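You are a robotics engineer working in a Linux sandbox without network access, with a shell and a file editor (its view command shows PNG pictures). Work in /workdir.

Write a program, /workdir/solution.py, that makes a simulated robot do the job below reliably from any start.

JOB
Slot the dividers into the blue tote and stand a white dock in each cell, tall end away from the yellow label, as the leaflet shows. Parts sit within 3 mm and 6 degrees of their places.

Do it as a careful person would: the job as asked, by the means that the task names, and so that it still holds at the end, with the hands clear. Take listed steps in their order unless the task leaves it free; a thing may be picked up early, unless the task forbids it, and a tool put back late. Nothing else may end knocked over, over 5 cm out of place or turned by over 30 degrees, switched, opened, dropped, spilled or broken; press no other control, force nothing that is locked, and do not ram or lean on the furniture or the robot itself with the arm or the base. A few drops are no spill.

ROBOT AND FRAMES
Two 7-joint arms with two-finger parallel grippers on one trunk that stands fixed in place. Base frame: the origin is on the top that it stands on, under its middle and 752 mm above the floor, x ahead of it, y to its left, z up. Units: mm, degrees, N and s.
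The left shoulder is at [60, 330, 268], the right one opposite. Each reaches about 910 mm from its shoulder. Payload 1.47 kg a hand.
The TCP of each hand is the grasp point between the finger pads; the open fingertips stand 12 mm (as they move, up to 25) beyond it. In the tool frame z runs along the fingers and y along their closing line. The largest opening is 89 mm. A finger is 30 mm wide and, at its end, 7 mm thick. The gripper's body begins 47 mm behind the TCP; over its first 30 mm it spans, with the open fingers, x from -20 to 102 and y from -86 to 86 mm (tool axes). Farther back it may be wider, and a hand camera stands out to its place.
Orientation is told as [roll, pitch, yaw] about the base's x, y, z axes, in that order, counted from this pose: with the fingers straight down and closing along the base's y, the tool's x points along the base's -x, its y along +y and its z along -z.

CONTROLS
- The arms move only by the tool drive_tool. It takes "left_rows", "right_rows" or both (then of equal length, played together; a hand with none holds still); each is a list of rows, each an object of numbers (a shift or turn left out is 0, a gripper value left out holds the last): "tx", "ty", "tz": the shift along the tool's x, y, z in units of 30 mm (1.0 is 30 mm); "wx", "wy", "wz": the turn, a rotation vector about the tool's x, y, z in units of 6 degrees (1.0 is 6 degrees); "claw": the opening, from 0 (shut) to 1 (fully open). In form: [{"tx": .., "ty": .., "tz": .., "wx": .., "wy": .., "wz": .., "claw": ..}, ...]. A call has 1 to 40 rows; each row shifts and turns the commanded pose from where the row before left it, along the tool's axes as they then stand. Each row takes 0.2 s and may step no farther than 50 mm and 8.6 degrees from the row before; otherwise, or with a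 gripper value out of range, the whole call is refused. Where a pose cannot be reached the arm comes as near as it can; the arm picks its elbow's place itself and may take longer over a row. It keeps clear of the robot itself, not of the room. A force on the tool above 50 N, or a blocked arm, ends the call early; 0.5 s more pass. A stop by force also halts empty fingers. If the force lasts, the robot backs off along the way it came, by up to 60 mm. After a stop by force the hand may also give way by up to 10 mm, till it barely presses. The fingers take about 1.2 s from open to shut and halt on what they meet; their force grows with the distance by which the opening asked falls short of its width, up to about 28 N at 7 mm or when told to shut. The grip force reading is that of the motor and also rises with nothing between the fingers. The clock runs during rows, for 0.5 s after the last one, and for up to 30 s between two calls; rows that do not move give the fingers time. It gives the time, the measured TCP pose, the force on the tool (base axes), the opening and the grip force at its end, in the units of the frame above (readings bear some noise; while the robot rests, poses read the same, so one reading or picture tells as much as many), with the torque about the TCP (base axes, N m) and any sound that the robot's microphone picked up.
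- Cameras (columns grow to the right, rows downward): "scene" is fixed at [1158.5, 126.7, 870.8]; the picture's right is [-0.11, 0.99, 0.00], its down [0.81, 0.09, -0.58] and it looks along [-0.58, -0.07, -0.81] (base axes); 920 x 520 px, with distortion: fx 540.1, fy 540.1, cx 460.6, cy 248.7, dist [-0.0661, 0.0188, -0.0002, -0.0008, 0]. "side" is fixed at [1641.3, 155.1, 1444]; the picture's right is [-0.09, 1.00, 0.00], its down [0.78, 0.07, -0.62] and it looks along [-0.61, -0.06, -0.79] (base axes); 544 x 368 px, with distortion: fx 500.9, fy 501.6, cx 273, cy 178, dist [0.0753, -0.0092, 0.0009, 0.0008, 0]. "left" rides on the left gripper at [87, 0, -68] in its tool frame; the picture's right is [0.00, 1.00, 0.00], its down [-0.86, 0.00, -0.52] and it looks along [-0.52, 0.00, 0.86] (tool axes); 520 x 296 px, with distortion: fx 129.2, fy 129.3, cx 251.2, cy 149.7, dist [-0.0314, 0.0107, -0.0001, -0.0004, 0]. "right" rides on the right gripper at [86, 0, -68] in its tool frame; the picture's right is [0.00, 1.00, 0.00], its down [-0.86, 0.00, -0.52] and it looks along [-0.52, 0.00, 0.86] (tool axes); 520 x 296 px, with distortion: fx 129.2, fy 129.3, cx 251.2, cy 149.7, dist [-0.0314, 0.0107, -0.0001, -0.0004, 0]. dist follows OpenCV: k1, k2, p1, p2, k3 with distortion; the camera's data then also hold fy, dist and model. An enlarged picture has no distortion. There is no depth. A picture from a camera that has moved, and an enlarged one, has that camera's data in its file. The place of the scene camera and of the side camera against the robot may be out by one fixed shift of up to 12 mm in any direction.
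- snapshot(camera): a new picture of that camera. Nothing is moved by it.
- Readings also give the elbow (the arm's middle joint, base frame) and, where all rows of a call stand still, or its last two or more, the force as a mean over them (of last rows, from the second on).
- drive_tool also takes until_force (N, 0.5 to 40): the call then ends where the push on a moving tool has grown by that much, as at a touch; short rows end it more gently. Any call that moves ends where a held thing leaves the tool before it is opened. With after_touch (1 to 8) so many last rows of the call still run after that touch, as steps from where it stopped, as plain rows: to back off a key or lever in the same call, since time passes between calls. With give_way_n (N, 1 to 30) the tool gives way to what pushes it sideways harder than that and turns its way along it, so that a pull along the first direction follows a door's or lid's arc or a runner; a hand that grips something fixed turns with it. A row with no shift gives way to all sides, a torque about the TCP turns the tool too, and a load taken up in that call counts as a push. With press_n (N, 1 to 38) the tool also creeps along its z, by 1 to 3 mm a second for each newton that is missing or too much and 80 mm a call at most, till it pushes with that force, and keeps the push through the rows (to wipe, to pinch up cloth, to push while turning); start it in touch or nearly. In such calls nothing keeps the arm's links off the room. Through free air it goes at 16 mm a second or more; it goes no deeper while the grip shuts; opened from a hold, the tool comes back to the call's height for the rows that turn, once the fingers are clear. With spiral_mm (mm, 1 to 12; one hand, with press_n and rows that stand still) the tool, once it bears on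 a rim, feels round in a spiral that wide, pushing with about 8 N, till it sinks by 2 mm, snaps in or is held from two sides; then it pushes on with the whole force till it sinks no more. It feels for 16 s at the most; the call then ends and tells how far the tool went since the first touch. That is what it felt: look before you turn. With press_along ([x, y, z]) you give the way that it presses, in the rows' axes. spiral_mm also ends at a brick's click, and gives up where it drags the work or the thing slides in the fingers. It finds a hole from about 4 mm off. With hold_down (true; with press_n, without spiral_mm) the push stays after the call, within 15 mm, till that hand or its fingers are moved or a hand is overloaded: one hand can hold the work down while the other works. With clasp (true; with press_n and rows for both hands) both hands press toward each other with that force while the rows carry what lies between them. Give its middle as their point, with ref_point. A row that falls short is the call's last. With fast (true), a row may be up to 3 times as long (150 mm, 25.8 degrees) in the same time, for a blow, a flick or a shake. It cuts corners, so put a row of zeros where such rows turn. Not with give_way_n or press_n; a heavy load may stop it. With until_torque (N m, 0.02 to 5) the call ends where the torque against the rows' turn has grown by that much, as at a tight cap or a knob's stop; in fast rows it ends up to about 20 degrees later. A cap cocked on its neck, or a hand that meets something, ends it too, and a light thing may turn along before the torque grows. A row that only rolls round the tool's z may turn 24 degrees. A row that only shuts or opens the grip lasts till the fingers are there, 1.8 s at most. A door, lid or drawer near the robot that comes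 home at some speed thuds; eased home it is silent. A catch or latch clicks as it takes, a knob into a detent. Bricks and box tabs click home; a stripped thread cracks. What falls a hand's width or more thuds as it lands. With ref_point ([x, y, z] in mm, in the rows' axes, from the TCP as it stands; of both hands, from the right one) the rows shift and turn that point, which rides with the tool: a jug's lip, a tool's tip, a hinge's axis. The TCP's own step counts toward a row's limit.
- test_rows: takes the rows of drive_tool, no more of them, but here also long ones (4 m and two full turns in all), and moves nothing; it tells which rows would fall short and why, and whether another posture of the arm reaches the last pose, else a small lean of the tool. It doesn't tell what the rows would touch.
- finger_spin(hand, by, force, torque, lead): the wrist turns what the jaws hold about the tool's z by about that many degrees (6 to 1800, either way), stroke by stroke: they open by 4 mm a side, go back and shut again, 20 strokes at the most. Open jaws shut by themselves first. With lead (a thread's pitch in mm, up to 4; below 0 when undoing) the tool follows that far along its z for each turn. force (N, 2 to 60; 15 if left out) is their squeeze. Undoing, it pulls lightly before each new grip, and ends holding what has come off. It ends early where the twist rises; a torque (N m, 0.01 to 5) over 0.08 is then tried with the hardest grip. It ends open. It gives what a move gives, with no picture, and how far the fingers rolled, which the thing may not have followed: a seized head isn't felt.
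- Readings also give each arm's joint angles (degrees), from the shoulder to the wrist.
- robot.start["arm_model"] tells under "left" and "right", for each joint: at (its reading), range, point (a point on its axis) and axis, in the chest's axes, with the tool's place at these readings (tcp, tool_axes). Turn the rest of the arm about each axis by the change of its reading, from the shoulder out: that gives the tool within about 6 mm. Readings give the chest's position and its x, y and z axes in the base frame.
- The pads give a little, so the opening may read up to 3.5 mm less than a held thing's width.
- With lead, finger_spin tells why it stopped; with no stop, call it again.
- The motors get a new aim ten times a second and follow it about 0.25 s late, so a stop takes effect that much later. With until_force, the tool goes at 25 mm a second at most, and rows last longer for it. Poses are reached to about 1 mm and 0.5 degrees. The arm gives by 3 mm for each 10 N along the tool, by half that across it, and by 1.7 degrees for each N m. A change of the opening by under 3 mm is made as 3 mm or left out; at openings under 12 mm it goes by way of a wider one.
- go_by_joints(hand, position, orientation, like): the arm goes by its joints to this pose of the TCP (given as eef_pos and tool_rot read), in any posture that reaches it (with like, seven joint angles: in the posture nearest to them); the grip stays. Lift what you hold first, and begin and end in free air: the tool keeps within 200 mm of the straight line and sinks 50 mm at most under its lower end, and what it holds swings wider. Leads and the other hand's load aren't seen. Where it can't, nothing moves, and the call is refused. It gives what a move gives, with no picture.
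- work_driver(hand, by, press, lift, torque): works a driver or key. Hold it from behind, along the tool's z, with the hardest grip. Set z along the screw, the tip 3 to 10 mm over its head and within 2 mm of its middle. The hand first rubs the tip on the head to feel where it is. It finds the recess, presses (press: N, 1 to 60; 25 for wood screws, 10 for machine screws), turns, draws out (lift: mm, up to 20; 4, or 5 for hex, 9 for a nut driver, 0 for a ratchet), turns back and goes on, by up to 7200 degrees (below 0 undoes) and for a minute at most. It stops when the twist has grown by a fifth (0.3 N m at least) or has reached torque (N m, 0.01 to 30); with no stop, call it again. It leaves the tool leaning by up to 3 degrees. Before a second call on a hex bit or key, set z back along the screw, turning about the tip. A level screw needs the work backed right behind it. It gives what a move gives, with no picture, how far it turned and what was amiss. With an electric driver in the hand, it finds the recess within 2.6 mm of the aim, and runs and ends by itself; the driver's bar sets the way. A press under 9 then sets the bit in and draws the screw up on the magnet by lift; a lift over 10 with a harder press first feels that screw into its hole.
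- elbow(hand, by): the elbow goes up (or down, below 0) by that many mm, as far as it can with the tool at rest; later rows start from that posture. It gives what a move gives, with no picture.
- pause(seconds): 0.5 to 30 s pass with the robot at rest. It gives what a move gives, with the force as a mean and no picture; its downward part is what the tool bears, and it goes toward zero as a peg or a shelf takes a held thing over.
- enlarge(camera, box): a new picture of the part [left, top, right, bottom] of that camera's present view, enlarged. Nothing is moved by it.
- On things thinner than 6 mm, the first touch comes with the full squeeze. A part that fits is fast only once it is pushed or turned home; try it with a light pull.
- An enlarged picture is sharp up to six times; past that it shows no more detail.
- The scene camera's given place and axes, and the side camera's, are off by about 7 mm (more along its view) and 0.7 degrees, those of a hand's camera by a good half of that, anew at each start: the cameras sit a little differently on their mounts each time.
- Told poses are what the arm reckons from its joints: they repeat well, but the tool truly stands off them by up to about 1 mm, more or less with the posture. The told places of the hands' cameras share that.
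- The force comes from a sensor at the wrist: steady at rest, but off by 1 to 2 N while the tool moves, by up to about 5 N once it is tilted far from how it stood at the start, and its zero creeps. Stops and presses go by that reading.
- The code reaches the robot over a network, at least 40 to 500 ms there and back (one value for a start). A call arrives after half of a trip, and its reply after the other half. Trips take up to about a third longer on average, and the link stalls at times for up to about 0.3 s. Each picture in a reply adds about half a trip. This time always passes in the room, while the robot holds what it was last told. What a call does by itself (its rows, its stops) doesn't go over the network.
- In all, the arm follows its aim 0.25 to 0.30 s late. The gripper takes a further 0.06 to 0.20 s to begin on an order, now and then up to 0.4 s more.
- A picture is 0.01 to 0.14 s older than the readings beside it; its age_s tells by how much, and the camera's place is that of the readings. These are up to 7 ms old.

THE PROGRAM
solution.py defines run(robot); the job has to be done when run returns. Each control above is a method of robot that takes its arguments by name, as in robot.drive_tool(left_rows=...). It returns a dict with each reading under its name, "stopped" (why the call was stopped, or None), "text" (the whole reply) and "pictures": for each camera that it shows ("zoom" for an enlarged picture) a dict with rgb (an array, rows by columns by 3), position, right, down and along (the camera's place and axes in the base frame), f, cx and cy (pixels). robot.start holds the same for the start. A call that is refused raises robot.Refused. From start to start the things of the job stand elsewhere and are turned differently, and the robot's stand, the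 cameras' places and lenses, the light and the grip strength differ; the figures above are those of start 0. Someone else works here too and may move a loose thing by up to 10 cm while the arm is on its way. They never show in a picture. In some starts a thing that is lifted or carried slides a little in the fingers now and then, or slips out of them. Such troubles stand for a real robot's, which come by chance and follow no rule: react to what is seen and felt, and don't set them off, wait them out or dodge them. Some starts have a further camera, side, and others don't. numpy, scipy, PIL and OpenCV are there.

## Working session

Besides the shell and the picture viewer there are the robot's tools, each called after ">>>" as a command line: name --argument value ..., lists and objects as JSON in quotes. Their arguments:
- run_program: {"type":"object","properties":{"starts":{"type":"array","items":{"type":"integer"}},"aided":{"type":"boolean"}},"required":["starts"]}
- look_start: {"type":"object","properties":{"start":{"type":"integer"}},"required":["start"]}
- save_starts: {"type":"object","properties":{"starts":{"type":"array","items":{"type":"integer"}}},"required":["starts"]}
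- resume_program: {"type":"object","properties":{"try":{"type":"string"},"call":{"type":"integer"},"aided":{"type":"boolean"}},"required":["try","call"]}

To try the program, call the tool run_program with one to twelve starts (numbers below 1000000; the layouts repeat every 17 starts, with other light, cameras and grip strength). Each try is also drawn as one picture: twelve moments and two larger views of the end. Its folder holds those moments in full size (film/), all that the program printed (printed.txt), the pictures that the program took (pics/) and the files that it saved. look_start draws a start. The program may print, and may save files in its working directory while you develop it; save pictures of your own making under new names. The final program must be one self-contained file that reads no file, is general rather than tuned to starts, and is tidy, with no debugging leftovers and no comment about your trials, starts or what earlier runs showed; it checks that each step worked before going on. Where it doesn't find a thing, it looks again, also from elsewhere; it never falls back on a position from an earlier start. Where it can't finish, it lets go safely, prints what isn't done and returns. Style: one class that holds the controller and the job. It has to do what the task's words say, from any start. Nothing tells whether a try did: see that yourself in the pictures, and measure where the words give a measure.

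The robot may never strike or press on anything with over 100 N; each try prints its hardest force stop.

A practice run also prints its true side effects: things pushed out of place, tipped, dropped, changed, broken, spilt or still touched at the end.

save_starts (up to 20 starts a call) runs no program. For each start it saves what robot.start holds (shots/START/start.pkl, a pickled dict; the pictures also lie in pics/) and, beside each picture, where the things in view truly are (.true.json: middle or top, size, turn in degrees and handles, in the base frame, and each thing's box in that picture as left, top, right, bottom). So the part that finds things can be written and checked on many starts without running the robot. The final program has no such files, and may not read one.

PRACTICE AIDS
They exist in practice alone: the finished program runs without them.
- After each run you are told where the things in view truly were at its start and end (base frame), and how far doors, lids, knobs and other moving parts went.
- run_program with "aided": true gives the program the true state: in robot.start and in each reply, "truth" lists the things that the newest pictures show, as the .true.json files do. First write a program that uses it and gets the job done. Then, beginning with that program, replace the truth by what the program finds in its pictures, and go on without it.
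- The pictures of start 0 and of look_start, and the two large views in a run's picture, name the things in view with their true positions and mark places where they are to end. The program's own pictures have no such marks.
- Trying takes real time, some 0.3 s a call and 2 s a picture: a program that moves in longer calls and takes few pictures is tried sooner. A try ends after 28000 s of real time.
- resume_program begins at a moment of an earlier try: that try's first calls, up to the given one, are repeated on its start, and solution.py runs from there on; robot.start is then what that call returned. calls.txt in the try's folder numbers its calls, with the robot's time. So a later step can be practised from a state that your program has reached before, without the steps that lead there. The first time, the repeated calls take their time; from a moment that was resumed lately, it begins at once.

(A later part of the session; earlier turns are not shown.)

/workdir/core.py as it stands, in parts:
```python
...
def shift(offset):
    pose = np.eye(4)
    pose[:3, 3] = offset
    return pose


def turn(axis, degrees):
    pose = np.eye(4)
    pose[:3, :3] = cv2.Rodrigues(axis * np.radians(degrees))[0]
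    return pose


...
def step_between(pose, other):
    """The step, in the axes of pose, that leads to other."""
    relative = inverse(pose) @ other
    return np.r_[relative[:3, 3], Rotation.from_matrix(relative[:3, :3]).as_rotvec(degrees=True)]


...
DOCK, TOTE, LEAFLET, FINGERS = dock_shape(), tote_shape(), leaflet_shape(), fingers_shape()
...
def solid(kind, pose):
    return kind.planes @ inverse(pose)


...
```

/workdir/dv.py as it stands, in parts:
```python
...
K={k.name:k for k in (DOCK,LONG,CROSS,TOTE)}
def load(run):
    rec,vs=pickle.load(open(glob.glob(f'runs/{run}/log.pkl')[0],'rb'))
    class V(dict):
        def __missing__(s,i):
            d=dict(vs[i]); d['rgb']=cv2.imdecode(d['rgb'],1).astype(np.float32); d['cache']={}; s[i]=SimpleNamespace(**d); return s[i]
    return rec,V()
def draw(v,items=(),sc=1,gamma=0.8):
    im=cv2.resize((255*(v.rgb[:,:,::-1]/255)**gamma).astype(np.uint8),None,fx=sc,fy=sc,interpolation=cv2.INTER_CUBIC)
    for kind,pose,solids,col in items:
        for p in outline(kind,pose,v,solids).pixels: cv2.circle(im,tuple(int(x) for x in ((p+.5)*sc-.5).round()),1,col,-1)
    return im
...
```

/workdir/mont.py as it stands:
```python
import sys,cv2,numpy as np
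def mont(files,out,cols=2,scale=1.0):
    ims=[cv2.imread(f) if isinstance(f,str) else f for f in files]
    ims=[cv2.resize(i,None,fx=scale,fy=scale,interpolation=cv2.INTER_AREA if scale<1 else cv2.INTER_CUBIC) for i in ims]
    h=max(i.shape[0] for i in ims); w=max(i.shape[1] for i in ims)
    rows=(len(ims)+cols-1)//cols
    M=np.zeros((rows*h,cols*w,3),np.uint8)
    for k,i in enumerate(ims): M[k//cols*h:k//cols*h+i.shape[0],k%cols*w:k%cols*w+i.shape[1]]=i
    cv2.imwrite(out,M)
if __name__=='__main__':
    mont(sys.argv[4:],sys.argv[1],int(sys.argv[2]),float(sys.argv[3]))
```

```bash
cd /workdir && cat src/f_job.py; cat dev.py dv.py
```

```text
    # -------- keeping track of the parts

    def missing(self, kind):
        return sum(place.kind is kind for place in self.places) - sum(thing.kind is kind for thing in self.things)

    def forget(self, thing):
        self.things = [other for other in self.things if other is not thing]

    def fit(self, kind, pose, spread, views, *without):
        """The part that the views show near a pose, with a score that tells how plainly."""
        solids = self.solids(*without)
        pose = polish(kind, search(kind, pose, spread, views, solids), spread, views, solids, pose)
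        return SimpleNamespace(kind=kind, pose=pose, score=score(kind, pose, views, solids))

    def adopt(self, found):
        """Adds the plainest of the parts found, as far as such parts are missing and have room there."""
        for thing in sorted(found, key=lambda thing: -thing.score):
            core = np.c_[placed(thing.pose, 0.6 * thing.kind.corners), np.full(8, 3)]
            taken = (clearances(core, self.solids()[len(self.ground):]) < 0).any(1).mean() > 0.3
            if thing.score > SEEN and self.missing(thing.kind) and not taken:
                self.things.append(thing)

    def survey(self, point, fallen=False):
        """Looks at the parts round a point from several sides; with fallen, also for parts in any attitude."""
        frame = shift([*point[:2], self.tote[2, 3]]) @ turn(Z, self.heading())
        region, views = placed(frame, box((-130, 130), (-190, 190), (20,))), []
        for heading in (0, 90, 180, -90) if fallen else (0, 180):
            views.append(self.view(self.go_look(frame[:3, 3], 220, self.heading() + heading), region))
        views += [self.view(camera, region) for camera in self.fixed_cameras]
        for thing in self.things:
            if np.linalg.norm(thing.pose[:2, 3] - point[:2]) < 200:
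                if self.fit(thing.kind, thing.pose, np.full(6, 1.5), views, thing).score < 0.8 * SEEN:
                    self.forget(thing)
        found = []
        for kind, view in product(filter(self.missing, (LONG, CROSS, DOCK)), views[:2]):
            for pose in match(kind, frame @ attitudes(kind, fallen), view, 220, 8):
                found += [self.fit(kind, guess, [4, 4, 3, 5, 3, 3], views) for guess in lookalikes(kind, pose)]
        self.adopt(found)

    def find_parts(self, hints=()):
        """Looks round until every part is accounted for, first at the hints."""
        near = list(placed(self.tote, box((-250, 250), (10,), (0,))))
        far = list(placed(self.tote, box((0, -330, 330), (-110, 130), (0,))))
        for point, fallen in [*product(hints, (False, True)), *product(near + far, (False,)),
                              *product(far + near, (True,))]:
            if any(map(self.missing, (LONG, CROSS, DOCK))):
                self.survey(point, fallen)

    def seated(self, thing):
        return any(fills(thing, place) for place in self.places)

    def open_places(self):
        return [place for place in self.places if not any(fills(thing, place) for thing in self.things)]

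    # -------- planning

    def approach(self, hand, thing, pose, opening):
        """The cost of bringing the tool to a pose, with the postures behind it and above it; or None."""
        arm, balls, solids = self.arms[hand], hand_balls(min(opening, WIDEST)), self.solids(thing)
        if (pose[2, 2] > -0.45 or np.linalg.norm(pose[:3, 3] - 247 * pose[:3, 2] - arm.points[0]) > 725
                or clearances(moved_balls(pose, balls), solids).min() < -2):
            return None
        best = None
        for swivel in (0, -30, 30):
            postures = [posture(arm, pose, swivel)]
            if postures[0] is not None:
                postures += [solve(arm, stop, postures[0]) for stop in
                             (pose @ shift(-20 * Z), pose @ shift(-HOVER * Z), shift(HOVER * Z) @ pose)]
            room = 0 if any(joints is None for joints in postures) else self.room(hand, postures, balls, solids)
            cost = abs(swivel) / 60 + (AMPLE_ROOM - room) ** 2 / 5
            if room > 0 and (best is None or cost < best.cost):
                best = SimpleNamespace(cost=cost, behind=postures[2], above=postures[3])
        return best

    def plan(self, thing, grasps, targets):
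        """The cheapest way to carry a thing to one of the target poses, or None."""
        best = None
        for hold, hand in product(sorted(grasps, key=lambda hold: hold.cost), HANDS):
            if best and best.cost <= hold.cost:
                break
            start = thing.pose @ hold.start
            failures = sum(max(apart(start, failed)) < 8 for failed in self.failed_grips)
            taking = self.approach(hand, thing, start, hold.opening)
            for target in targets if taking else ():
                leaving = self.approach(hand, thing, target @ hold.held, release_opening(hold.width))
                if leaving:
                    swing = np.abs(taking.above - leaving.above).max() + np.abs(taking.above - self.joints(hand))[1]
                    cost = hold.cost + taking.cost + leaving.cost + swing / 200 + 8 * failures
                    if best is None or cost < best.cost:
                        best = SimpleNamespace(cost=cost, thing=thing, hand=hand, hold=hold, target=target,
                                               taking=taking, leaving=leaving)
        return best

    def plan_aside(self, thing):
        """A way to put a thing where, and as, it can be taken for seating."""
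        if thing.kind is DOCK:
            spots = [spot for spot in self.free_spots if
                     all(np.linalg.norm(other.pose[:3, 3] - spot) > 70 for other in self.things)]
            targets = [shift(spot) @ turn(Z, self.heading() + yaw) for spot in spots for yaw in range(0, 360, 90)]
        else:
            targets = [self.tote @ shift([0, y, RIM + 1.2]) @ turn(Z, yaw) @ turn(X, roll)
                       for y, yaw, roll in product((-60, 0), (0, 180), (90, -90))]
        goal = next(place for place in self.open_places() if place.kind is thing.kind)
        origin, useful = thing.pose, []
        for thing.pose in sorted(targets, key=lambda target: apart(origin, target)[0]):
            if len(useful) < 8 and self.plan_seating(thing, goal, 2 if thing.kind is DOCK else None):
                useful.append(thing.pose)
        thing.pose = origin
        return self.plan(thing, moving_grasps(thing.kind, origin), useful)

    def plan_seating(self, thing, place, choice=None):
        grasps = sorted(seating_grasps(thing.kind, thing.pose), key=lambda hold: hold.cost)[:choice]
        return self.plan(thing, grasps, twins(thing.kind, place.pose))

    def plan_next(self, place):
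        """The next carry toward filling a place. What lies in the tote goes first, then what is nearest."""
        def urgency(thing):
            inside = np.abs(step_between(self.tote, thing.pose)[:2]).max() < 125
            return not inside, min(np.linalg.norm(thing.pose[:3, 3] - arm.points[0]) for arm in self.arms.values())

        loose = sorted((thing for thing in self.things if thing.kind is place.kind and not self.seated(thing)),
                       key=urgency)
        for _, group in groupby(loose, key=lambda thing: urgency(thing)[0]):
            group = list(group)
            for plan in chain((self.plan_seating(thing, place) for thing in group), map(self.plan_aside, group)):
                if plan:
                    return plan
        raise RuntimeError(f"no {place.kind.name} can be taken")

    # -------- carrying

    def check_load(self):
        """Raises if what was held is no longer between the fingers."""
        if self.load and ("left the tool" in str(self.readings["stopped"])
                          or self.opening(self.load.hand) < 0.55 * self.load.hold.width):
            thing, self.load = self.load.thing, None
            self.forget(thing)
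            raise RuntimeError(f"a {thing.kind.name} slipped out")

    def pick(self, plan):
        hand, thing, hold = plan.hand, plan.thing, plan.hold
        self.reach(hand, plan.taking.behind)
        self.set_jaws(hand, hold.opening + 30)
        views = [self.view(hand, placed(thing.pose, 1.3 * thing.kind.corners))]
        seen = max((self.fit(thing.kind, pose, [3, 3, 0.7, 1, 0.7, 2], views, thing)
                    for pose in (lookalikes(DOCK, thing.pose) if thing.kind is DOCK else [thing.pose])),
                   key=lambda seen: seen.score)
        if seen.score < SEEN:
            self.forget(thing)
            raise RuntimeError(f"a {thing.kind.name} is not where it was")
        turned, thing.pose = apart(thing.pose, seen.pose)[1] > 15, seen.pose
        if turned:
            raise RuntimeError(f"a {thing.kind.name} stands another way round than it seemed to")
        start = thing.pose @ hold.start
        self.set_jaws(hand, hold.opening)
        self.glide(hand, start @ shift(-(HOVER - 15) * Z))
        self.glide(hand, start, pace=4, until_force=6)
        if apart(self.tool(hand), start)[0] < 4:
            if hold.draw:
                self.glide(hand, start @ shift(-hold.draw * Z), pace=0.8, opening=12)
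            self.set_jaws(hand, 0)
        if abs(self.opening(hand) - hold.width) > 0.8 + 0.2 * hold.width:
            self.failed_grips.append(start)
            self.forget(thing)
            self.let_go(hand, hold.opening)
            raise RuntimeError(f"a {thing.kind.name} could not be gripped")
        plan.grip, self.load = hold.held, plan
        self.glide(hand, shift(HOVER * Z) @ self.tool(hand), pace=5, until_force=15)
        self.check_load()

    def tote_views(self, hand, kind, pose):
        """Close views of a part at the tote, each set right by the tote's rim."""
        points = np.vstack([placed(pose, kind.corners), placed(self.tote, TOTE.corners[1::2])])
        views = [self.view(camera, points) for camera in [hand] + self.fixed_cameras]
        for view in views:
            self.anchor(view, TOTE, self.tote, [1, 1, 1, 0.3, 0.3, 0.3])
        close = self.view(hand, placed(pose, 1.2 * kind.corners))
        close.pose = views[0].pose
        return [close] + views[1:]

    def line_up(self, goal):
        """Moves the load to a pose in free air, by where the pictures show it to be in the fingers."""
        load = self.load
        for _ in range(3):
            self.glide(load.hand, goal @ load.grip, pace=8)
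            self.check_load()
            load.thing.pose = self.tool(load.hand) @ inverse(load.grip)
            views = self.tote_views(load.hand, load.thing.kind, load.thing.pose)
            seen = self.fit(load.thing.kind, load.thing.pose, slide_spread(load.grip), views, load.thing)
            if seen.score > 0.6 * SEEN:
                load.grip = inverse(seen.pose) @ self.tool(load.hand)
            if corner_gap(seen.kind, seen.pose, goal) < 1.2:
                break
        self.glide(load.hand, goal @ load.grip)

    def lower(self, target):
        """Lowers the load on to a target pose, and tells whether it came down there."""
        load = self.load
        rise = 8 + max(0, self.tote[2, 3] + RIM - lowest(load.thing.kind, target))
        self.line_up(shift(rise * Z) @ target)
        self.glide(load.hand, shift(-1.5 * Z) @ target @ load.grip, pace=3, until_force=5)
        short = self.tool(load.hand)[2, 3] - (target @ load.grip)[2, 3]
        if short > 8:
            self.check_load()
            self.glide(load.hand, shift((rise - short) * Z) @ self.tool(load.hand), pace=5)
        return short <= 8

    def let_go(self, hand, opening):
        self.load = None
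        self.set_jaws(hand, opening)
        self.glide(hand, self.tool(hand) @ shift(-HOVER * Z), pace=10)

    def put(self, plan):
        """Sets the load down at its target, or else where it came from, and sees how it stands."""
        hand, thing, origin, target = plan.hand, plan.thing, plan.thing.pose, plan.target
        self.travel(hand, plan.leaving.above)
        if not any(self.lower(target) for _ in range(3)):
            target = origin
            self.glide(hand, skeleton(self.arms[hand], plan.leaving.above)[0])
            self.travel(hand, plan.taking.above)
            self.lower(origin)
        self.let_go(hand, release_opening(self.opening(hand)))
        thing.pose = target
        seen = self.fit(thing.kind, target, [2, 2, 1, 1, 1, 2], self.tote_views(hand, thing.kind, target), thing)
        thing.pose = seen.pose
        if seen.score < SEEN or corner_gap(thing.kind, seen.pose, target) > 8:
            self.forget(thing)
            raise RuntimeError(f"a {thing.kind.name} did not stay as it was put")
        if thing.kind is DOCK and origin[2, 2] > 0.998 and abs(lowest(DOCK, origin) - self.tote[2, 3]) < 2.5:
            self.free_spots.append(origin[:3, 3])

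    # -------- the job

    def free_hands(self):
        """Sets down what is still held, and lifts the hands off the work."""
        if self.load:
            hand, thing = self.load.hand, self.load.thing
            self.glide(hand, shift(-self.tool(hand)[2, 3] * Z) @ self.tool(hand), pace=4, until_force=4)
            self.let_go(hand, release_opening(self.opening(hand)))
            self.forget(thing)
        for hand in HANDS:
            if self.tool(hand)[2, 3] < 110:
                self.glide(hand, shift((120 - self.tool(hand)[2, 3]) * Z) @ self.tool(hand))

    def pack(self):
        hints, setbacks = [], 0
        for _ in range(90):
            try:
                if not self.places:
                    self.find_workplace()
                self.find_parts(hints)
                if not self.open_places():
                    return
                plan = self.plan_next(self.open_places()[0])
                self.pick(plan)
                self.put(plan)
                hints, setbacks = [], 0
            except (RuntimeError, self.robot.Refused) as setback:
                print(f"Setback: {setback}.")
                hints = [min((self.tool(hand)[:3, 3] for hand in HANDS), key=lambda point: point[2])]
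                self.free_hands()
                setbacks += 1
                if setbacks > 7:
                    return

    def run(self):
        self.pack()
        for hand in HANDS:
            with suppress(RuntimeError, self.robot.Refused):
                self.park(hand)
        undone = [place.kind.name for place in self.open_places()] if self.places else ["everything"]
        print("Not in place: " + ", ".join(undone) + "." if undone else "The tote is packed.")


def run(robot):
    TotePacker(robot).run()


# ================= DEV ONLY
import sys, pickle, time, traceback
np.set_printoptions(precision=1, suppress=True, linewidth=200)
def slim(v):
    d = dict(vars(v)); d['cache'] = {}; d['rgb'] = cv2.imencode('.png', v.rgb.astype(np.uint8))[1]; return d
class Dev(TotePacker):
    def __init__(s, robot):
        s.rec = []; s.n = 0; s.t0 = time.time(); s.depth = 0; s.vs = {}
        super().__init__(robot)
    def loc(s, p): return step_between(s.tote, p) if s.tote is not None else step_between(np.eye(4), p)
    def call(s, control, **a):
        s.n += 1
        try: r = super().call(control, **a)
        except s.robot.Refused as e:
            print('REFUSED', s.n, control, e); raise
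        if r.get('stopped'): print('  stop', s.n, control, r['stopped'][:60], *[np.array(s.readings[h + '_wrist_force']) for h in HANDS if h + '_rows' in a])
        if control == 'go_by_joints':
            d = s.joints(a['hand']) - a['like']
            if np.abs(d).max() > 8: print('  like off', s.n, np.array(a['like']), d)
        return r
    def err(s, kind, pose):
        T = [t for t in s.readings.get('truth') or [] if kind.name in t['name']]
        if not T: return ''
        t = min(T, key=lambda t: np.linalg.norm(t['centre'] - pose[:3, 3]))
        y = np.degrees(np.arctan2(pose[1, 0], pose[0, 0])); m = 360 if kind is DOCK else 180
        return 'ERR %s yaw %.1f tilt %.0f/%s' % ((pose[:3, 3] - t['centre']) @ s.tote[:3, :3], (y - t['yaw'] + m / 2) % m - m / 2, np.degrees(np.arccos(np.clip(pose[2, 2], -1, 1))), t['tilt'])
    def keep(s, views):
        for v in views:
            if not hasattr(v, 'id'): v.id = len(s.vs); s.vs[v.id] = slim(v)
        return [v.id for v in views]
    def fit(s, kind, pose, spread, views, *without):
        r = super().fit(kind, pose, spread, views, *without); who = [f.name for f in traceback.extract_stack() if f.name in ('pick', 'put', 'line_up', 'survey', 'inspect')][-1]
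        s.rec.append(dict(who=who, n=s.n, kind=kind.name, pose=pose, spread=spread, views=s.keep(views), solids=s.solids(*without).astype(np.float32), out=r.pose, score=r.score, truth=s.readings.get('truth'), tote=s.tote))
        if who != 'survey': print('  fit', len(s.rec) - 1, who, kind.name, '%.2f' % r.score, 'moved', step_between(pose, r.pose), s.err(kind, r.pose))
        return r
    def anchor(s, view, kind, pose, spread):
        p = view.pose; r = super().anchor(view, kind, pose, spread)
        if not r or view.camera in HANDS or spread[0] > 2: print('    anchor', view.camera, kind.name, r, step_between(pose, view.pose @ inverse(p) @ pose), '%.2f' % score(kind, pose, [view], s.solids()), s.keep([view]))
        return r
    def adopt(s, found):
        n = len(s.things); super().adopt(found)
        for t in s.things[n:]: print('  adopt', t.kind.name, '%.2f' % t.score, s.loc(t.pose), s.err(t.kind, t.pose))
        rest = sorted((f for f in found if all(np.linalg.norm(f.pose[:3, 3] - t.pose[:3, 3]) > 20 for t in s.things)), key=lambda f: -f.score)
        for f in rest[:2]: print('  other', f.kind.name, '%.2f' % f.score, s.loc(f.pose))
    def forget(s, t): print('  forget', t.kind.name, s.loc(t.pose)); super().forget(t)
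    def survey(s, point, *a, **k): print('SURVEY', s.n, s.loc(shift(point))[:3], a, 'real %.0f' % (time.time() - s.t0)); return super().survey(point, *a, **k)
    def find_workplace(s):
        super().find_workplace(); print('TOTE', step_between(np.eye(4), s.tote), 'leaflet', s.leaflet[0, :3] @ s.tote, s.mounts)
    def pick(s, p):
        print('PICK', s.n, p.thing.kind.name, p.hand, 'cost %.1f %.1f %.1f' % (p.hold.cost, p.taking.cost, p.leaving.cost), s.loc(p.thing.pose), '->', s.loc(p.target)[[0, 1, 2, 5]], 'lean %.0f' % np.degrees(np.arccos(-(p.thing.pose @ p.hold.start)[2, 2] * .999999)), 'w', p.hold.width, 't', s.readings['t'], 'real %.0f' % (time.time() - s.t0))
        super().pick(p); print('  opening', s.opening(p.hand))
    def lower(s, target):
        l = s.load; r = super().lower(target); print('  lower', r, (s.tool(l.hand) - target @ l.grip)[:3, 3] @ s.tote[:3, :3], 'opening', s.opening(l.hand), np.array(s.readings[l.hand + '_wrist_force'])); return r
def run(robot):
    sys.stdout = open('log.txt', 'w', buffering=1); d = Dev(robot)
    try: d.run()
    except Exception: traceback.print_exc(file=sys.stdout)
    print('END calls', d.n, 't', d.readings['t'], 'real %.0f' % (time.time() - d.t0))
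    pickle.dump((d.rec, d.vs), open('log.pkl', 'wb')); sys.stdout.close(); sys.stdout = sys.__stdout__
"""offline helpers for dev logs"""
from core import *
import pickle,sys,glob,time
from mont import mont
np.set_printoptions(precision=1,suppress=True,linewidth=200)
K={k.name:k for k in (DOCK,LONG,CROSS,TOTE)}
def load(run):
    rec,vs=pickle.load(open(glob.glob(f'runs/{run}/log.pkl')[0],'rb'))
    class V(dict):
        def __missing__(s,i):
            d=dict(vs[i]); d['rgb']=cv2.imdecode(d['rgb'],1).astype(np.float32); d['cache']={}; s[i]=SimpleNamespace(**d); return s[i]
    return rec,V()
def draw(v,items=(),sc=1,gamma=0.8):
    im=cv2.resize((255*(v.rgb[:,:,::-1]/255)**gamma).astype(np.uint8),None,fx=sc,fy=sc,interpolation=cv2.INTER_CUBIC)
    for kind,pose,solids,col in items:
        for p in outline(kind,pose,v,solids).pixels: cv2.circle(im,tuple(int(x) for x in ((p+.5)*sc-.5).round()),1,col,-1)
    return im
def show(rec,V,ids,cols=3,w=520,out='v/a.png',only=None):
    ims=[]
    for i in ids:
        r=rec[i]
        for k in r['views'][:only]: ims.append(draw(V[k],[(K[r['kind']],r['out'],r['solids'],(0,0,255))],w/V[k].rgb.shape[1])[:int(w*.6)])
    mont(ims,out,cols,1)
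if __name__=='__main__':
    rec,V=load(sys.argv[1]); show(rec,V,[int(i) for i in sys.argv[3:]],int(sys.argv[2]))
```

View /workdir/start0/pics/000_scene.png

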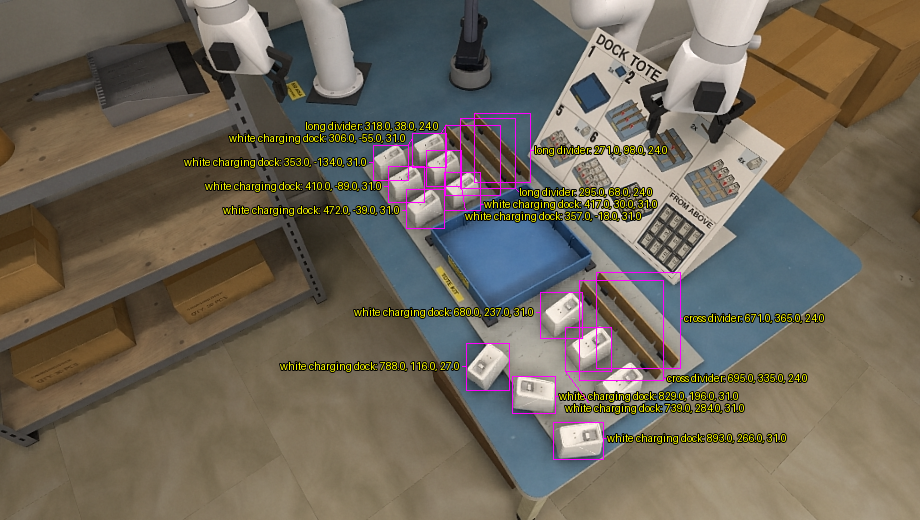

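```bash
cd /workdir && cat t3.py; cat tt.py; cat mont.py; cat t6.py; ls runs; ls shots/0 shots/0/pics; cat runs/009_start0/log.txt | cut -c1-220 | head -120
```

```text
from core import *
import pickle,sys,time
np.set_printoptions(precision=0,suppress=True,linewidth=200)
L=pickle.load(open('layouts.pkl','rb'))
for i in range(17):
    st=pickle.load(open(f'shots/{i}/start.pkl','rb')); F=L[i]['F']; Lf=L[i]['leaf']
    S=face_planes(placed(Lf,LEAFLET.corners))[None]
    A={h:arm_model(st,h) for h in ('left','right')}
    print('LAYOUT',i,'leaf',step_between(F,Lf)[[0,1,5]],'shoulders',[placed(inverse(F),a.points[:1])[0] for a in A.values()])
    for D in L[i]['docks']:
        d={h:np.linalg.norm(D[:2,3]-A[h].points[0][:2]) for h in A}; h=min(d,key=d.get)
        if d[h]<660: continue
        res=[]
        for yaw,pitch,sw in product((0,90,180,270),(0,15,-15,30,-30,45,-45,60,-60),(0,-30,30)):
            G=D@shift([0,0,0])@turn(Z,yaw)@turn(Y,pitch)@FINGERS_DOWN@shift([0,0,-15])
            if G[:2,2]@(D[:2,3]-A[h].points[0][:2])<-1: continue
            q=posture(A[h],G,sw)
            if q is None: continue
            res.append((round(clearances(arm_balls(A[h],q,hand_balls(60)),S).min()),yaw,pitch,sw))
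        res.sort(reverse=True)
        print('   ',h,round(d[h]),step_between(F,D)[[0,1,5]],len(res),res[:2],[r for r in res if r[1]%180==90][:1])
import json,glob,numpy as np
def truth(i):
    out=[]
    for f in sorted(glob.glob(f'shots/{i}/pics/*.true.json')):
        for t in json.load(open(f))['things']:
            if not any(t['name']==o['name'] and t.get('centre')==o.get('centre') for o in out): out.append(t)
    return out
if __name__=='__main__':
  for i in range(17):
    T=truth(i)
    print('START',i,len(T), set(t['name'] for t in T))
    L=[t for t in T if t['name']=='long divider']; C=[t for t in T if t['name']=='cross divider']
    print('  L',[(t['centre'],t['yaw'],t['tilt']) for t in L])
    print('  C',[(t['centre'],t['yaw'],t['tilt']) for t in C])
    print('  D',[(*[int(x) for x in t['centre']],int(t['yaw']),t['tilt']) for t in T if 'dock' in t['name']])
    print('  sizes',set((t['name'],tuple(t['size'])) for t in T))
import sys,cv2,numpy as np
def mont(files,out,cols=2,scale=1.0):
    ims=[cv2.imread(f) if isinstance(f,str) else f for f in files]
    ims=[cv2.resize(i,None,fx=scale,fy=scale,interpolation=cv2.INTER_AREA if scale<1 else cv2.INTER_CUBIC) for i in ims]
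    h=max(i.shape[0] for i in ims); w=max(i.shape[1] for i in ims)
    rows=(len(ims)+cols-1)//cols
    M=np.zeros((rows*h,cols*w,3),np.uint8)
    for k,i in enumerate(ims): M[k//cols*h:k//cols*h+i.shape[0],k%cols*w:k%cols*w+i.shape[1]]=i
    cv2.imwrite(out,M)
if __name__=='__main__':
    mont(sys.argv[4:],sys.argv[1],int(sys.argv[2]),float(sys.argv[3]))
from core import *
import pickle,time,glob,sys,os
from tt import truth
from t1 import true_tote,yaw,NOB,NOS
def find_tote(views):
    turns=[shift([500,0,0])@turn(Z,a) for a in range(0,180,3)]
    found=[]
    for v in views:
        for p in match(TOTE,np.array(turns),v,600,1):
            p=search(TOTE,p,[3,3,3,.3,.3,1.5],[v],NOS); found.append((score(TOTE,p,[v],NOS),p))
    return found
def yellowness(pose,views):
    pts=placed(pose,np.vstack([box(range(-30,31,5),[-113],range(10,31,5)),box(range(-30,31,5),range(-140,-119,5),[0])]))
    return max(np.sort(sample(channel(v,'yellow'),project(v,pts[None]))[0])[-20:].mean() for v in views)
for i in sorted((int(d) for d in os.listdir('shots')),key=lambda i:(i%17,i)):
    st=pickle.load(open(f'shots/{i}/start.pkl','rb')); T=truth(i); F=true_tote(T); t0=time.time()
    B=np.vstack([arm_balls(a,a.at,hand_balls(88.9)) for a in (arm_model(st,h) for h in ('left','right'))])
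    V=[make_view(p,c,np.zeros(6),B) for c,p in st['pictures'].items() if c in('scene','side')]
    f=find_tote(V); P=max(f,key=lambda x:x[0])[1]
    y=[yellowness(P@turn(Z,a),V) for a in (0,90,180,270)]; P=P@turn(Z,90*np.argmax(y)); t1=time.time()
    sc=[]
    for v in V:
        Q=search(TOTE,F,[12,12,5,.3,.3,1],[v],NOS,9); Q=polish(TOTE,Q,[12,12,8,.5,.5,.5],[v],NOS,F); sc.append(round(score(TOTE,Q,[v],NOS),2)); v.pose=F@inverse(Q)@v.pose
    R=[search(LEAFLET,F@shift([u,205,TABLE])@turn(Z,a),[20,15,1,.5,.2,4],V,NOS,9) for u,a in product((-50,0,50,100),(-6,6))]
    s=[score(LEAFLET,r,V,NOS) for r in R]; k=np.argmax(s)
    print(i%17,i,[round(float(x[0]),2) for x in f],np.sort(y)[2:].round(),step_between(F,P)[[0,1,2,5]].round(),np.array(sc)*100,'leaf',step_between(F,R[k])[[0,1,3,5]],'%.2f'%s[k],sum(apart(r,R[k])[0]<8 for r in R),'%.1f %.1f'%(t1-t0,time.time()-t1))
002_start9
003_start3
004_start3
006_start3
007_start3
008_start105
008_start122
008_start139
008_start20
008_start37
008_start54
008_start71
008_start88
009_start0
010_start0
011_start0
012_start0
013_start0
shots/0:
pics
start.pkl

shots/0/pics:
000_left.json
000_left.png
000_left.true.json
000_right.json
000_right.png
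000_right.true.json
000_scene.json
000_scene.png
000_scene.true.json
000_side.json
000_side.png
000_side.true.json
    anchor left fingers True [ 1.4  2.4 -7.2  0.1  0.  -0.1] 0.65 [0]
    anchor right fingers True [ 0.6  4.  -3.7  0.2 -0.  -0.2] 0.51 [1]
    anchor left fingers True [-0.2  0.2 -0.1 -0.   0.   0. ] 0.78 [2]
    anchor left fingers True [-0.1 -0.4  0.2  0.   0.  -0. ] 0.74 [3]
    anchor scene tote True [-35.9  -2.3 -20.8  -0.2   0.2   0.1] 0.54 [4]
    anchor side tote True [-18.2   8.1 -13.1  -0.5   0.1  -0.4] 0.54 [5]
TOTE [545.4 136.1   6.7   0.    0.   38.1] leaflet [[  -1.    -0.1   -0.  -197.1]
 [   1.     0.1    0.  -220.9]
 [   0.1   -0.9    0.5  175.7]] {'scene': array([-15.4, -10.8,  33.7,   0.1,  -0.3,   0. ]), 'right': array([ 3.9,  1.4, -3.5, -0. , -0.1, -0.3]), 'left': array([ 2.2,  2.8, -6.7,  0.1, -0. , -0.1]), 'side': array([  1.2
SURVEY 22 [-250.   10.    0.] (False,) real 29
  adopt long divider 0.57 [-253.    63.9   16.    -0.1   -1.9   -0.6] ERR [-13.5   0.8  -1.3] yaw -0.5 tilt 2/0
  adopt long divider 0.56 [-242.3  136.9   19.4 -175.9    5.4  -10.8] ERR [-2.9 -2.4  2.1] yaw -3.6 tilt 172/0
  adopt long divider 0.55 [-250.   100.1   17.     4.8   -1.5   -0.6] ERR [-11.   -0.8  -0.3] yaw -0.6 tilt 5/0
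  adopt dock 0.49 [-243.7  -96.4   14.9   -0.2   -2.5   -1. ] ERR [ 1.7 -2.7 -9.4] yaw -0.9 tilt 2/0
  adopt dock 0.49 [-162.9   -4.    15.4    2.9   -0.9    4.1] ERR [ 3.6  0.3 -8.9] yaw 0.2 tilt 3/0
  adopt dock 0.48 [-241.6   -7.1   16.3   -4.9   -1.4    0.3] ERR [ 1.8 -2.  -8. ] yaw -1.5 tilt 5/0
  adopt dock 0.48 [-161.5  -97.5   16.2   -2.1   -3.9    3.7] ERR [ 4.3 -5.  -8.2] yaw -1.1 tilt 4/0
  adopt dock 0.46 [-307.4   -4.8   15.6   -5.7    0.3   -3.4] ERR [-1.1 -2.1 -8.7] yaw 0.7 tilt 6/0
  adopt dock 0.42 [-320.1  -97.3   18.2   -4.     3.1    3.7] ERR [-2.  -3.4 -6.1] yaw -0.3 tilt 5/0
  adopt cross divider 0.40 [-303.4  145.7    5.1    5.7   -1.2   -0.6] ERR [-543.5   43.1  -12.2] yaw -0.6 tilt 6/180
  other long divider 0.50 [-212.1  139.1   15.     4.5    0.9    0.4]
  other cross divider 0.50 [-232.8   62.    17.5    0.4 -179.2   -7.5]
SURVEY 33 [250.  10.   0.] (False,) real 50
  adopt cross divider 0.52 [239.9 103.1  12.9   5.5  -0.3  -0.1] ERR [-0.2  0.5 -4.4] yaw -0.0 tilt 5/180
  adopt dock 0.40 [320.4  -3.6  25.3   0.6   0.1   0.7] ERR [76.8 -0.6  1. ] yaw 2.8 tilt 1/0
  adopt dock 0.40 [168.   -3.3  25.6   2.2   4.3   2.3] ERR [-0.2  0.3  1.3] yaw -1.5 tilt 5/0
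  adopt dock 0.38 [ 259.8 -126.6   24.7   -0.5    3.   140.2] ERR [-0.4  1.3  0.4] yaw -1.7 tilt 2/0
  adopt dock 0.37 [243.6  -3.6  25.    1.2   1.2  -2. ] ERR [-0.  -0.5  0.6] yaw 0.1 tilt 2/0
  other cross divider 0.51 [240.   64.7  13.5   5.5  -0.4  -0.1]
  other cross divider 0.51 [240.   64.7  13.5   5.5  -0.4  -0.1]
SURVEY 43 [   0. -110.    0.] (False,) real 70
  forget dock [-161.5  -97.5   16.2   -2.1   -3.9    3.7]
  forget dock [168.   -3.3  25.6   2.2   4.3   2.3]
  adopt dock 0.49 [149.8  -4.4  26.8   4.7   4.4   0.9] ERR [-18.4  -0.7   2.5] yaw -2.8 tilt 6/0
  other dock 0.28 [ -17.9 -121.3   18.     8.    -7.9   89.9]
  other dock 0.27 [132.2  14.2  19.9 -15.3  -7.6 -96.9]
SURVEY 51 [  0. 130.  -0.] (False,) real 82
  other dock 0.27 [ 70.  216.9  29.8  11.4 -12.   85.8]
  other dock 0.26 [ 63.2 220.4  24.9  24.5  -4.3  83.8]
SURVEY 60 [-330. -110.    0.] (False,) real 94
  adopt dock 0.40 [-174.4   -6.6   31.4    4.4    0.9    1.5] ERR [-7.9 -2.3  7.1] yaw -2.3 tilt 4/0
  other dock 0.39 [-331.5    4.1   11.1    2.9    3.3   -6.9]
  other dock 0.30 [-163.6  -82.4   21.1   -0.8   31.7 -174.9]
SURVEY 70 [-330.  130.    0.] (False,) real 109
  forget cross divider [-303.4  145.7    5.1    5.7   -1.2   -0.6]
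  other cross divider 0.45 [-278.5  139.3   16.2    0.2    0.1    0.2]
  other cross divider 0.44 [-280.2   63.    18.     0.1   -0.2    0.1]
SURVEY 80 [ 330. -110.   -0.] (False,) real 126
  stop 82 go_by_joints stopped (left hand): the arm was blocked (upper arm on somet
Setback: the left arm fell short of its goal.
SURVEY 82 [287.3 -93.4 241. ] (False,) real 133
  adopt cross divider 0.58 [240.6  64.4  14.3   4.8   0.6   0.4] ERR [ 0.1  0.2 -3. ] yaw 0.5 tilt 5/180
  adopt dock 0.37 [ 178.6 -163.6   24.1   -1.7    5.4 -159.7] ERR [0.1 2.  3.8] yaw 0.3 tilt 4/10
  adopt dock 0.35 [ 356.1 -112.7   20.4    1.9   -1.1  -27.7] ERR [ 2.4 -0.4 -3.9] yaw -1.6 tilt 2/0
  other cross divider 0.57 [189.2  64.9  16.4  -0.9   0.3   0.2]
  other cross divider 0.51 [ 189.1   64.1   14.9 -175.1   -0.3    0.5]
PICK 90 long divider left cost -2.0 0.0 0.0 [-250.   100.1   17.     4.8   -1.5   -0.6] -> [51.4 -0.  21.  90. ] lean 5 w 2.4 t 179.3 real 145
  fit 403 pick long divider 0.54 moved [0.5 2.2 0.2 4.5 0.3 0.5] ERR [-10.4   1.4   0.1] yaw -0.0 tilt 9/0
  opening 2.3
    anchor left tote True [-0.4 -0.4  0.   0.1  0.  -0.1] 0.67 [35]
  fit 404 line_up long divider 0.22 moved [-9.3  0.7 12.  -0.9 -4.8 -0. ] ERR [ -1.6 -18.1  14.1] yaw 0.3 tilt 6/4
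    anchor left tote True [-0.4 -0.8  0.3  0.1  0.1 -0.1] 0.66 [39]
  fit 405 line_up long divider 0.24 moved [-0.9 -0.1  7.1  0.6 -9.8  0. ] ERR [ -1.3 -19.6  18.2] yaw 0.1 tilt 9/2
    anchor left tote True [-0.7 -1.   0.2  0.   0.  -0.1] 0.62 [43]
  fit 406 line_up long divider 0.41 moved [ 0.4  1.1 12.1  0.8 -3.7  1.2] ERR [ -2.2 -16.7  28.4] yaw 1.1 tilt 4/7
  stop 117 drive_tool stopped in row 2 (left hand): the force on the tool changed  [-0.7  0.5  1.1]
  lower False [-0.2  0.5 45.7] opening 2.3 [-0.9 -1.   3.8]
    anchor left tote True [-1.1 -0.7  0.1 -0.   0.  -0. ] 0.59 [47]
  fit 407 line_up long divider 0.34 moved [ 0.2  0.3 -0.4  0.5 -9.1 -0. ] ERR [ -3.2 -14.1  25.9] yaw 1.1 tilt 9/10
    anchor left tote True [-0.9 -0.  -0.   0.   0.  -0.1] 0.65 [51]
  fit 408 line_up long divider 0.40 moved [-3.8 -0.7  3.2 -1.3 -8.  -0.8] ERR [ -3.7 -14.3  28.8] yaw -0.3 tilt 9/10
    anchor left tote True [-0.8  0.3 -0.2 -0.  -0.   0. ] 0.69 [55]
  fit 409 line_up long divider 0.35 moved [-4.3  0.2  2.3 -0.6 -8.7 -0.2] ERR [ -2.8 -13.8  29.5] yaw 0.8 tilt 8/10
  stop 135 drive_tool stopped in row 2 (left hand): the force on the tool changed  [-0.7  0.5  1. ]
  lower False [ 3.  -2.3 46.6] opening 2.3 [ 0.  -1.   2.8]
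    anchor left tote True [-0.3  0.2 -0.5 -0.  -0.1 -0.1] 0.67 [59]
  fit 410 line_up long divider 0.35 moved [-4.6 -0.7  2.1 -0.1 -9.1 -0.6] ERR [ -1.3 -15.7  30.4] yaw -0.3 tilt 9/10
  stop 142 drive_tool stopped in row 2 (left hand): the force on the tool passed i [-7.6  1.9  3.8]
    anchor left tote True [ 6.3  6.3 -3.4  1.5  0.1  1.3] 0.64 [63]
  fit 411 line_up long divider 0.20 moved [ 5.6  1.6  3.2  1.7 -1.7  0. ] ERR [ -9.1 -10.5  24.7] yaw -2.5 tilt 14/9
  stop 147 drive_tool stopped in row 2 (left hand): the arm was blocked (upper arm [-1.9  1.3  3.5]
    anchor left tote True [-1.9  0.2 -1.2 -0.   0.1 -0. ] 0.62 [67]
  fit 412 line_up long divider 0.35 moved [-8.7  0.3  5.4 -0.1  0.8  0.3] ERR [ -2.2 -15.2  30. ] yaw -0.5 tilt 4/4
  stop 153 drive_tool stopped in row 2 (left hand): the force on the tool changed  [0.  0.7 0.6]
  stop 154 drive_tool stopped in row 3 (left hand): the arm was blocked (forearm o [-0.8  0.6  0.2]
  lower False [  1.4 -14.8  53.8] opening 2.3 [-0.8  0.6  0.2]
    anchor left tote False [ 0.  0. -0.  0.  0. -0.] 0.00 [71]
  fit 413 line_up long divider 0.47 moved [  2.9  -1.2 -10.7   1.4  -2.2   0.2] ERR [-10.2  -2.3  17.9] yaw -2.5 tilt 11/15
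    anchor left tote False [ 0.  0.  0. -0. -0. -0.] 0.00 [75]
  fit 414 line_up long divider 0.49 moved [ 1.2 -0.2 -4.7  0.3  3.  -0.2] ERR [-8.4 -2.3 12.8] yaw -2.5 tilt 10/16
    anchor left tote False [ 0.  0.  0.  0. -0.  0.] 0.00 [79]
  fit 415 line_up long divider 0.48 moved [-1.8  0.5 -3.4  0.2  3.2 -0. ] ERR [-10.7  -0.8  10.5] yaw -1.5 tilt 10/13
  stop 174 drive_tool stopped in row 8 (left hand): the force on the tool changed  [-0.6  0.5  0.5]
  lower False [ 0.3  0.4 49. ] opening 2.3 [-0.3  0.5  0.3]
    anchor left tote False [ 0.  0. -0.  0.  0. -0.] 0.24 [83]
  fit 416 put long divider 0.19 moved [ 1.7  5.8 -0.6 -0.5  0.8  0. ] ERR [ -8.2 -14.7   8.5] yaw 0.1 tilt 9/61
  forget long divider [-247.8  108.2   17.8    8.8   -0.4    0.1]
Setback: a long divider did not stay as it was put.
SURVEY 181 [-186.9   95.9  111.6] (False,) real 307
  forget dock [-174.4   -6.6   31.4    4.4    0.9    1.5]
  adopt long divider 0.41 [-167.1  142.9    6.1    0.5 -175.5    8.7] ERR [ 73.1   3.  -11.3] yaw 0.2 tilt 173/5
  adopt dock 0.38 [-166.1  -92.2   24.6   -0.4    0.7    4. ] ERR [-0.3  0.4  0.3] yaw -1.0 tilt 1/0
  other long divider 0.49 [-284.4  143.7   12.8   -0.1   -0.4 -179.8]
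  other long divider 0.48 [-284.7  143.4   13.     0.4 -179.8    1.8]
PICK 189 long divider left cost -2.0 0.0 0.0 [-253.    63.9   16.    -0.1   -1.9   -0.6] -> [51.4 -0.  21.  90. ] lean 2 w 2.4 t 284.2 real 320
  fit 487 pick long divider 0.55 moved [ 2.7 -0.1  0.5  2.6 -0.2  0.7] ERR [-10.9   0.8  -0.7] yaw 0.2 tilt 3/0
  opening 2.3
    anchor left tote True [-0.9  0.7  0.2  0.1  0.1 -0. ] 0.68 [92]
  fit 488 line_up long divider 0.10 moved [ 0.3  1.   4.3 -0.1  1.1  0. ] ERR [ -1.7 -10.1   3.8] yaw 0.1 tilt 1/2
    anchor left tote True [-1.1  0.5  0.1  0.1  0.  -0. ] 0.68 [96]
  fit 489 line_up long divider 0.22 moved [-0.5  1.5 17.3  0.2 12.6 -0.5] ERR [ -2.8 -11.   16.3] yaw -0.4 tilt 12/2
    anchor left tote True [-1.4  0.6  0.3  0.1  0.1 -0. ] 0.56 [100]
  fit 490 line_up long divider 0.21 moved [ 5.  -0.5  7.8 -0.4 -0.1  0.6] ERR [-1.7 -9.7 21.5] yaw -0.1 tilt 0/10
  stop 215 drive_tool stopped in row 4 (left hand): the force on the tool changed  [-0.3  0.2  0.4]
  lower False [ 0.8  0.3 42.9] opening 2.3 [-0.5  0.3  0.4]
    anchor left tote True [-1.1  0.6  0.1  0.   0.1  0. ] 0.54 [104]
  fit 491 line_up long divider 0.20 moved [ 0.5  0.2  0.1  0.  -1.4 -0.9] ERR [-2.1 -9.2 21.8] yaw -1.1 tilt 2/10
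    anchor left tote True [-0.9  0.8  0.1 -0.   0.1  0. ] 0.55 [108]
  fit 492 line_up long divider 0.22 moved [ 4.8  0.6 -0.9  0.5 -0.1 -0.4] ERR [-2.6 -5.1 20.5] yaw -0.1 tilt 0/10
    anchor left tote True [-1.1  0.4  0.3 -0.   0.1 -0. ] 0.55 [112]
```

```bash
cd /workdir && cat > t7.py <<'E'
from dv import *
rec,V=load('009_start0')
r=rec[0]; T=r['truth']; print(T[0]); print([ (t['name'],t['centre'],t['yaw'],t['tilt']) for t in T])
def tp(t):
    k=DOCK if 'dock' in t['name'] else K[t['name']]
    return k,shift(t['centre'])@turn(Z,t['yaw'])
ims=[]
for i in (6,7,10,11):
    rr=[r for r in rec if i in r['views']][0]
    v=V[i]; print(v.camera,v.rgb.shape,v.focal,step_between(r['tote'],v.pose)[:3])
    items=[tp(t) for t in rr['truth'] if 'dock' in t['name'] or 'divider' in t['name']]
    S=np.array([solid(k,p) for k,p in items])
    ims.append(draw(v,[(k,p,np.delete(S,j,0),(0,0,255)) for j,(k,p) in enumerate(items)],1))
mont(ims,'v/a.png',2,1)
E
python3 t7.py
```

```text
{'name': 'long divider', 'centre': [318.0, 38.0, 24.0], 'size': [217.0, 2.0, 34.0], 'yaw': 38.0, 'tilt': 0, 'foot_top_z': [7.0, 41.0]}
[('long divider', [318.0, 38.0, 24.0], 38.0, 0), ('long divider', [295.0, 68.0, 24.0], 38.0, 0), ('long divider', [271.0, 98.0, 24.0], 38.0, 0), ('cross divider', [695.0, 335.0, 24.0], 38.0, 180), ('cross divider', [671.0, 365.0, 24.0], 38.0, 180), ('white charging dock', [472.0, -39.0, 31.0], 43.0, 0), ('white charging dock', [410.0, -89.0, 31.0], 38.0, 0), ('white charging dock', [353.0, -134.0, 31.0], 42.0, 0), ('white charging dock', [417.0, 30.0, 31.0], 42.0, 0), ('white charging dock', [357.0, -18.0, 31.0], 40.0, 0), ('white charging dock', [306.0, -55.0, 31.0], 34.0, 0), ('white charging dock', [788.0, 116.0, 27.0], -122.0, 10), ('white charging dock', [829.0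, 196.0, 31.0], 180.0, 0), ('white charging dock', [893.0, 266.0, 31.0], 12.0, 0), ('white charging dock', [680.0, 237.0, 31.0], 42.0, 0), ('white charging dock', [739.0, 284.0, 31.0], 36.0, 0)]
right (295, 520, 3) [218.8 218.8] [-296.7   13.7  292.1]
right (295, 520, 3) [219.5 219.5] [-202.6    7.5  292. ]
left (295, 520, 3) [187.8 187.8] [207.  -12.7 295.9]
left (295, 520, 3) [221.8 221.8] [298.    8.  293.8]
```

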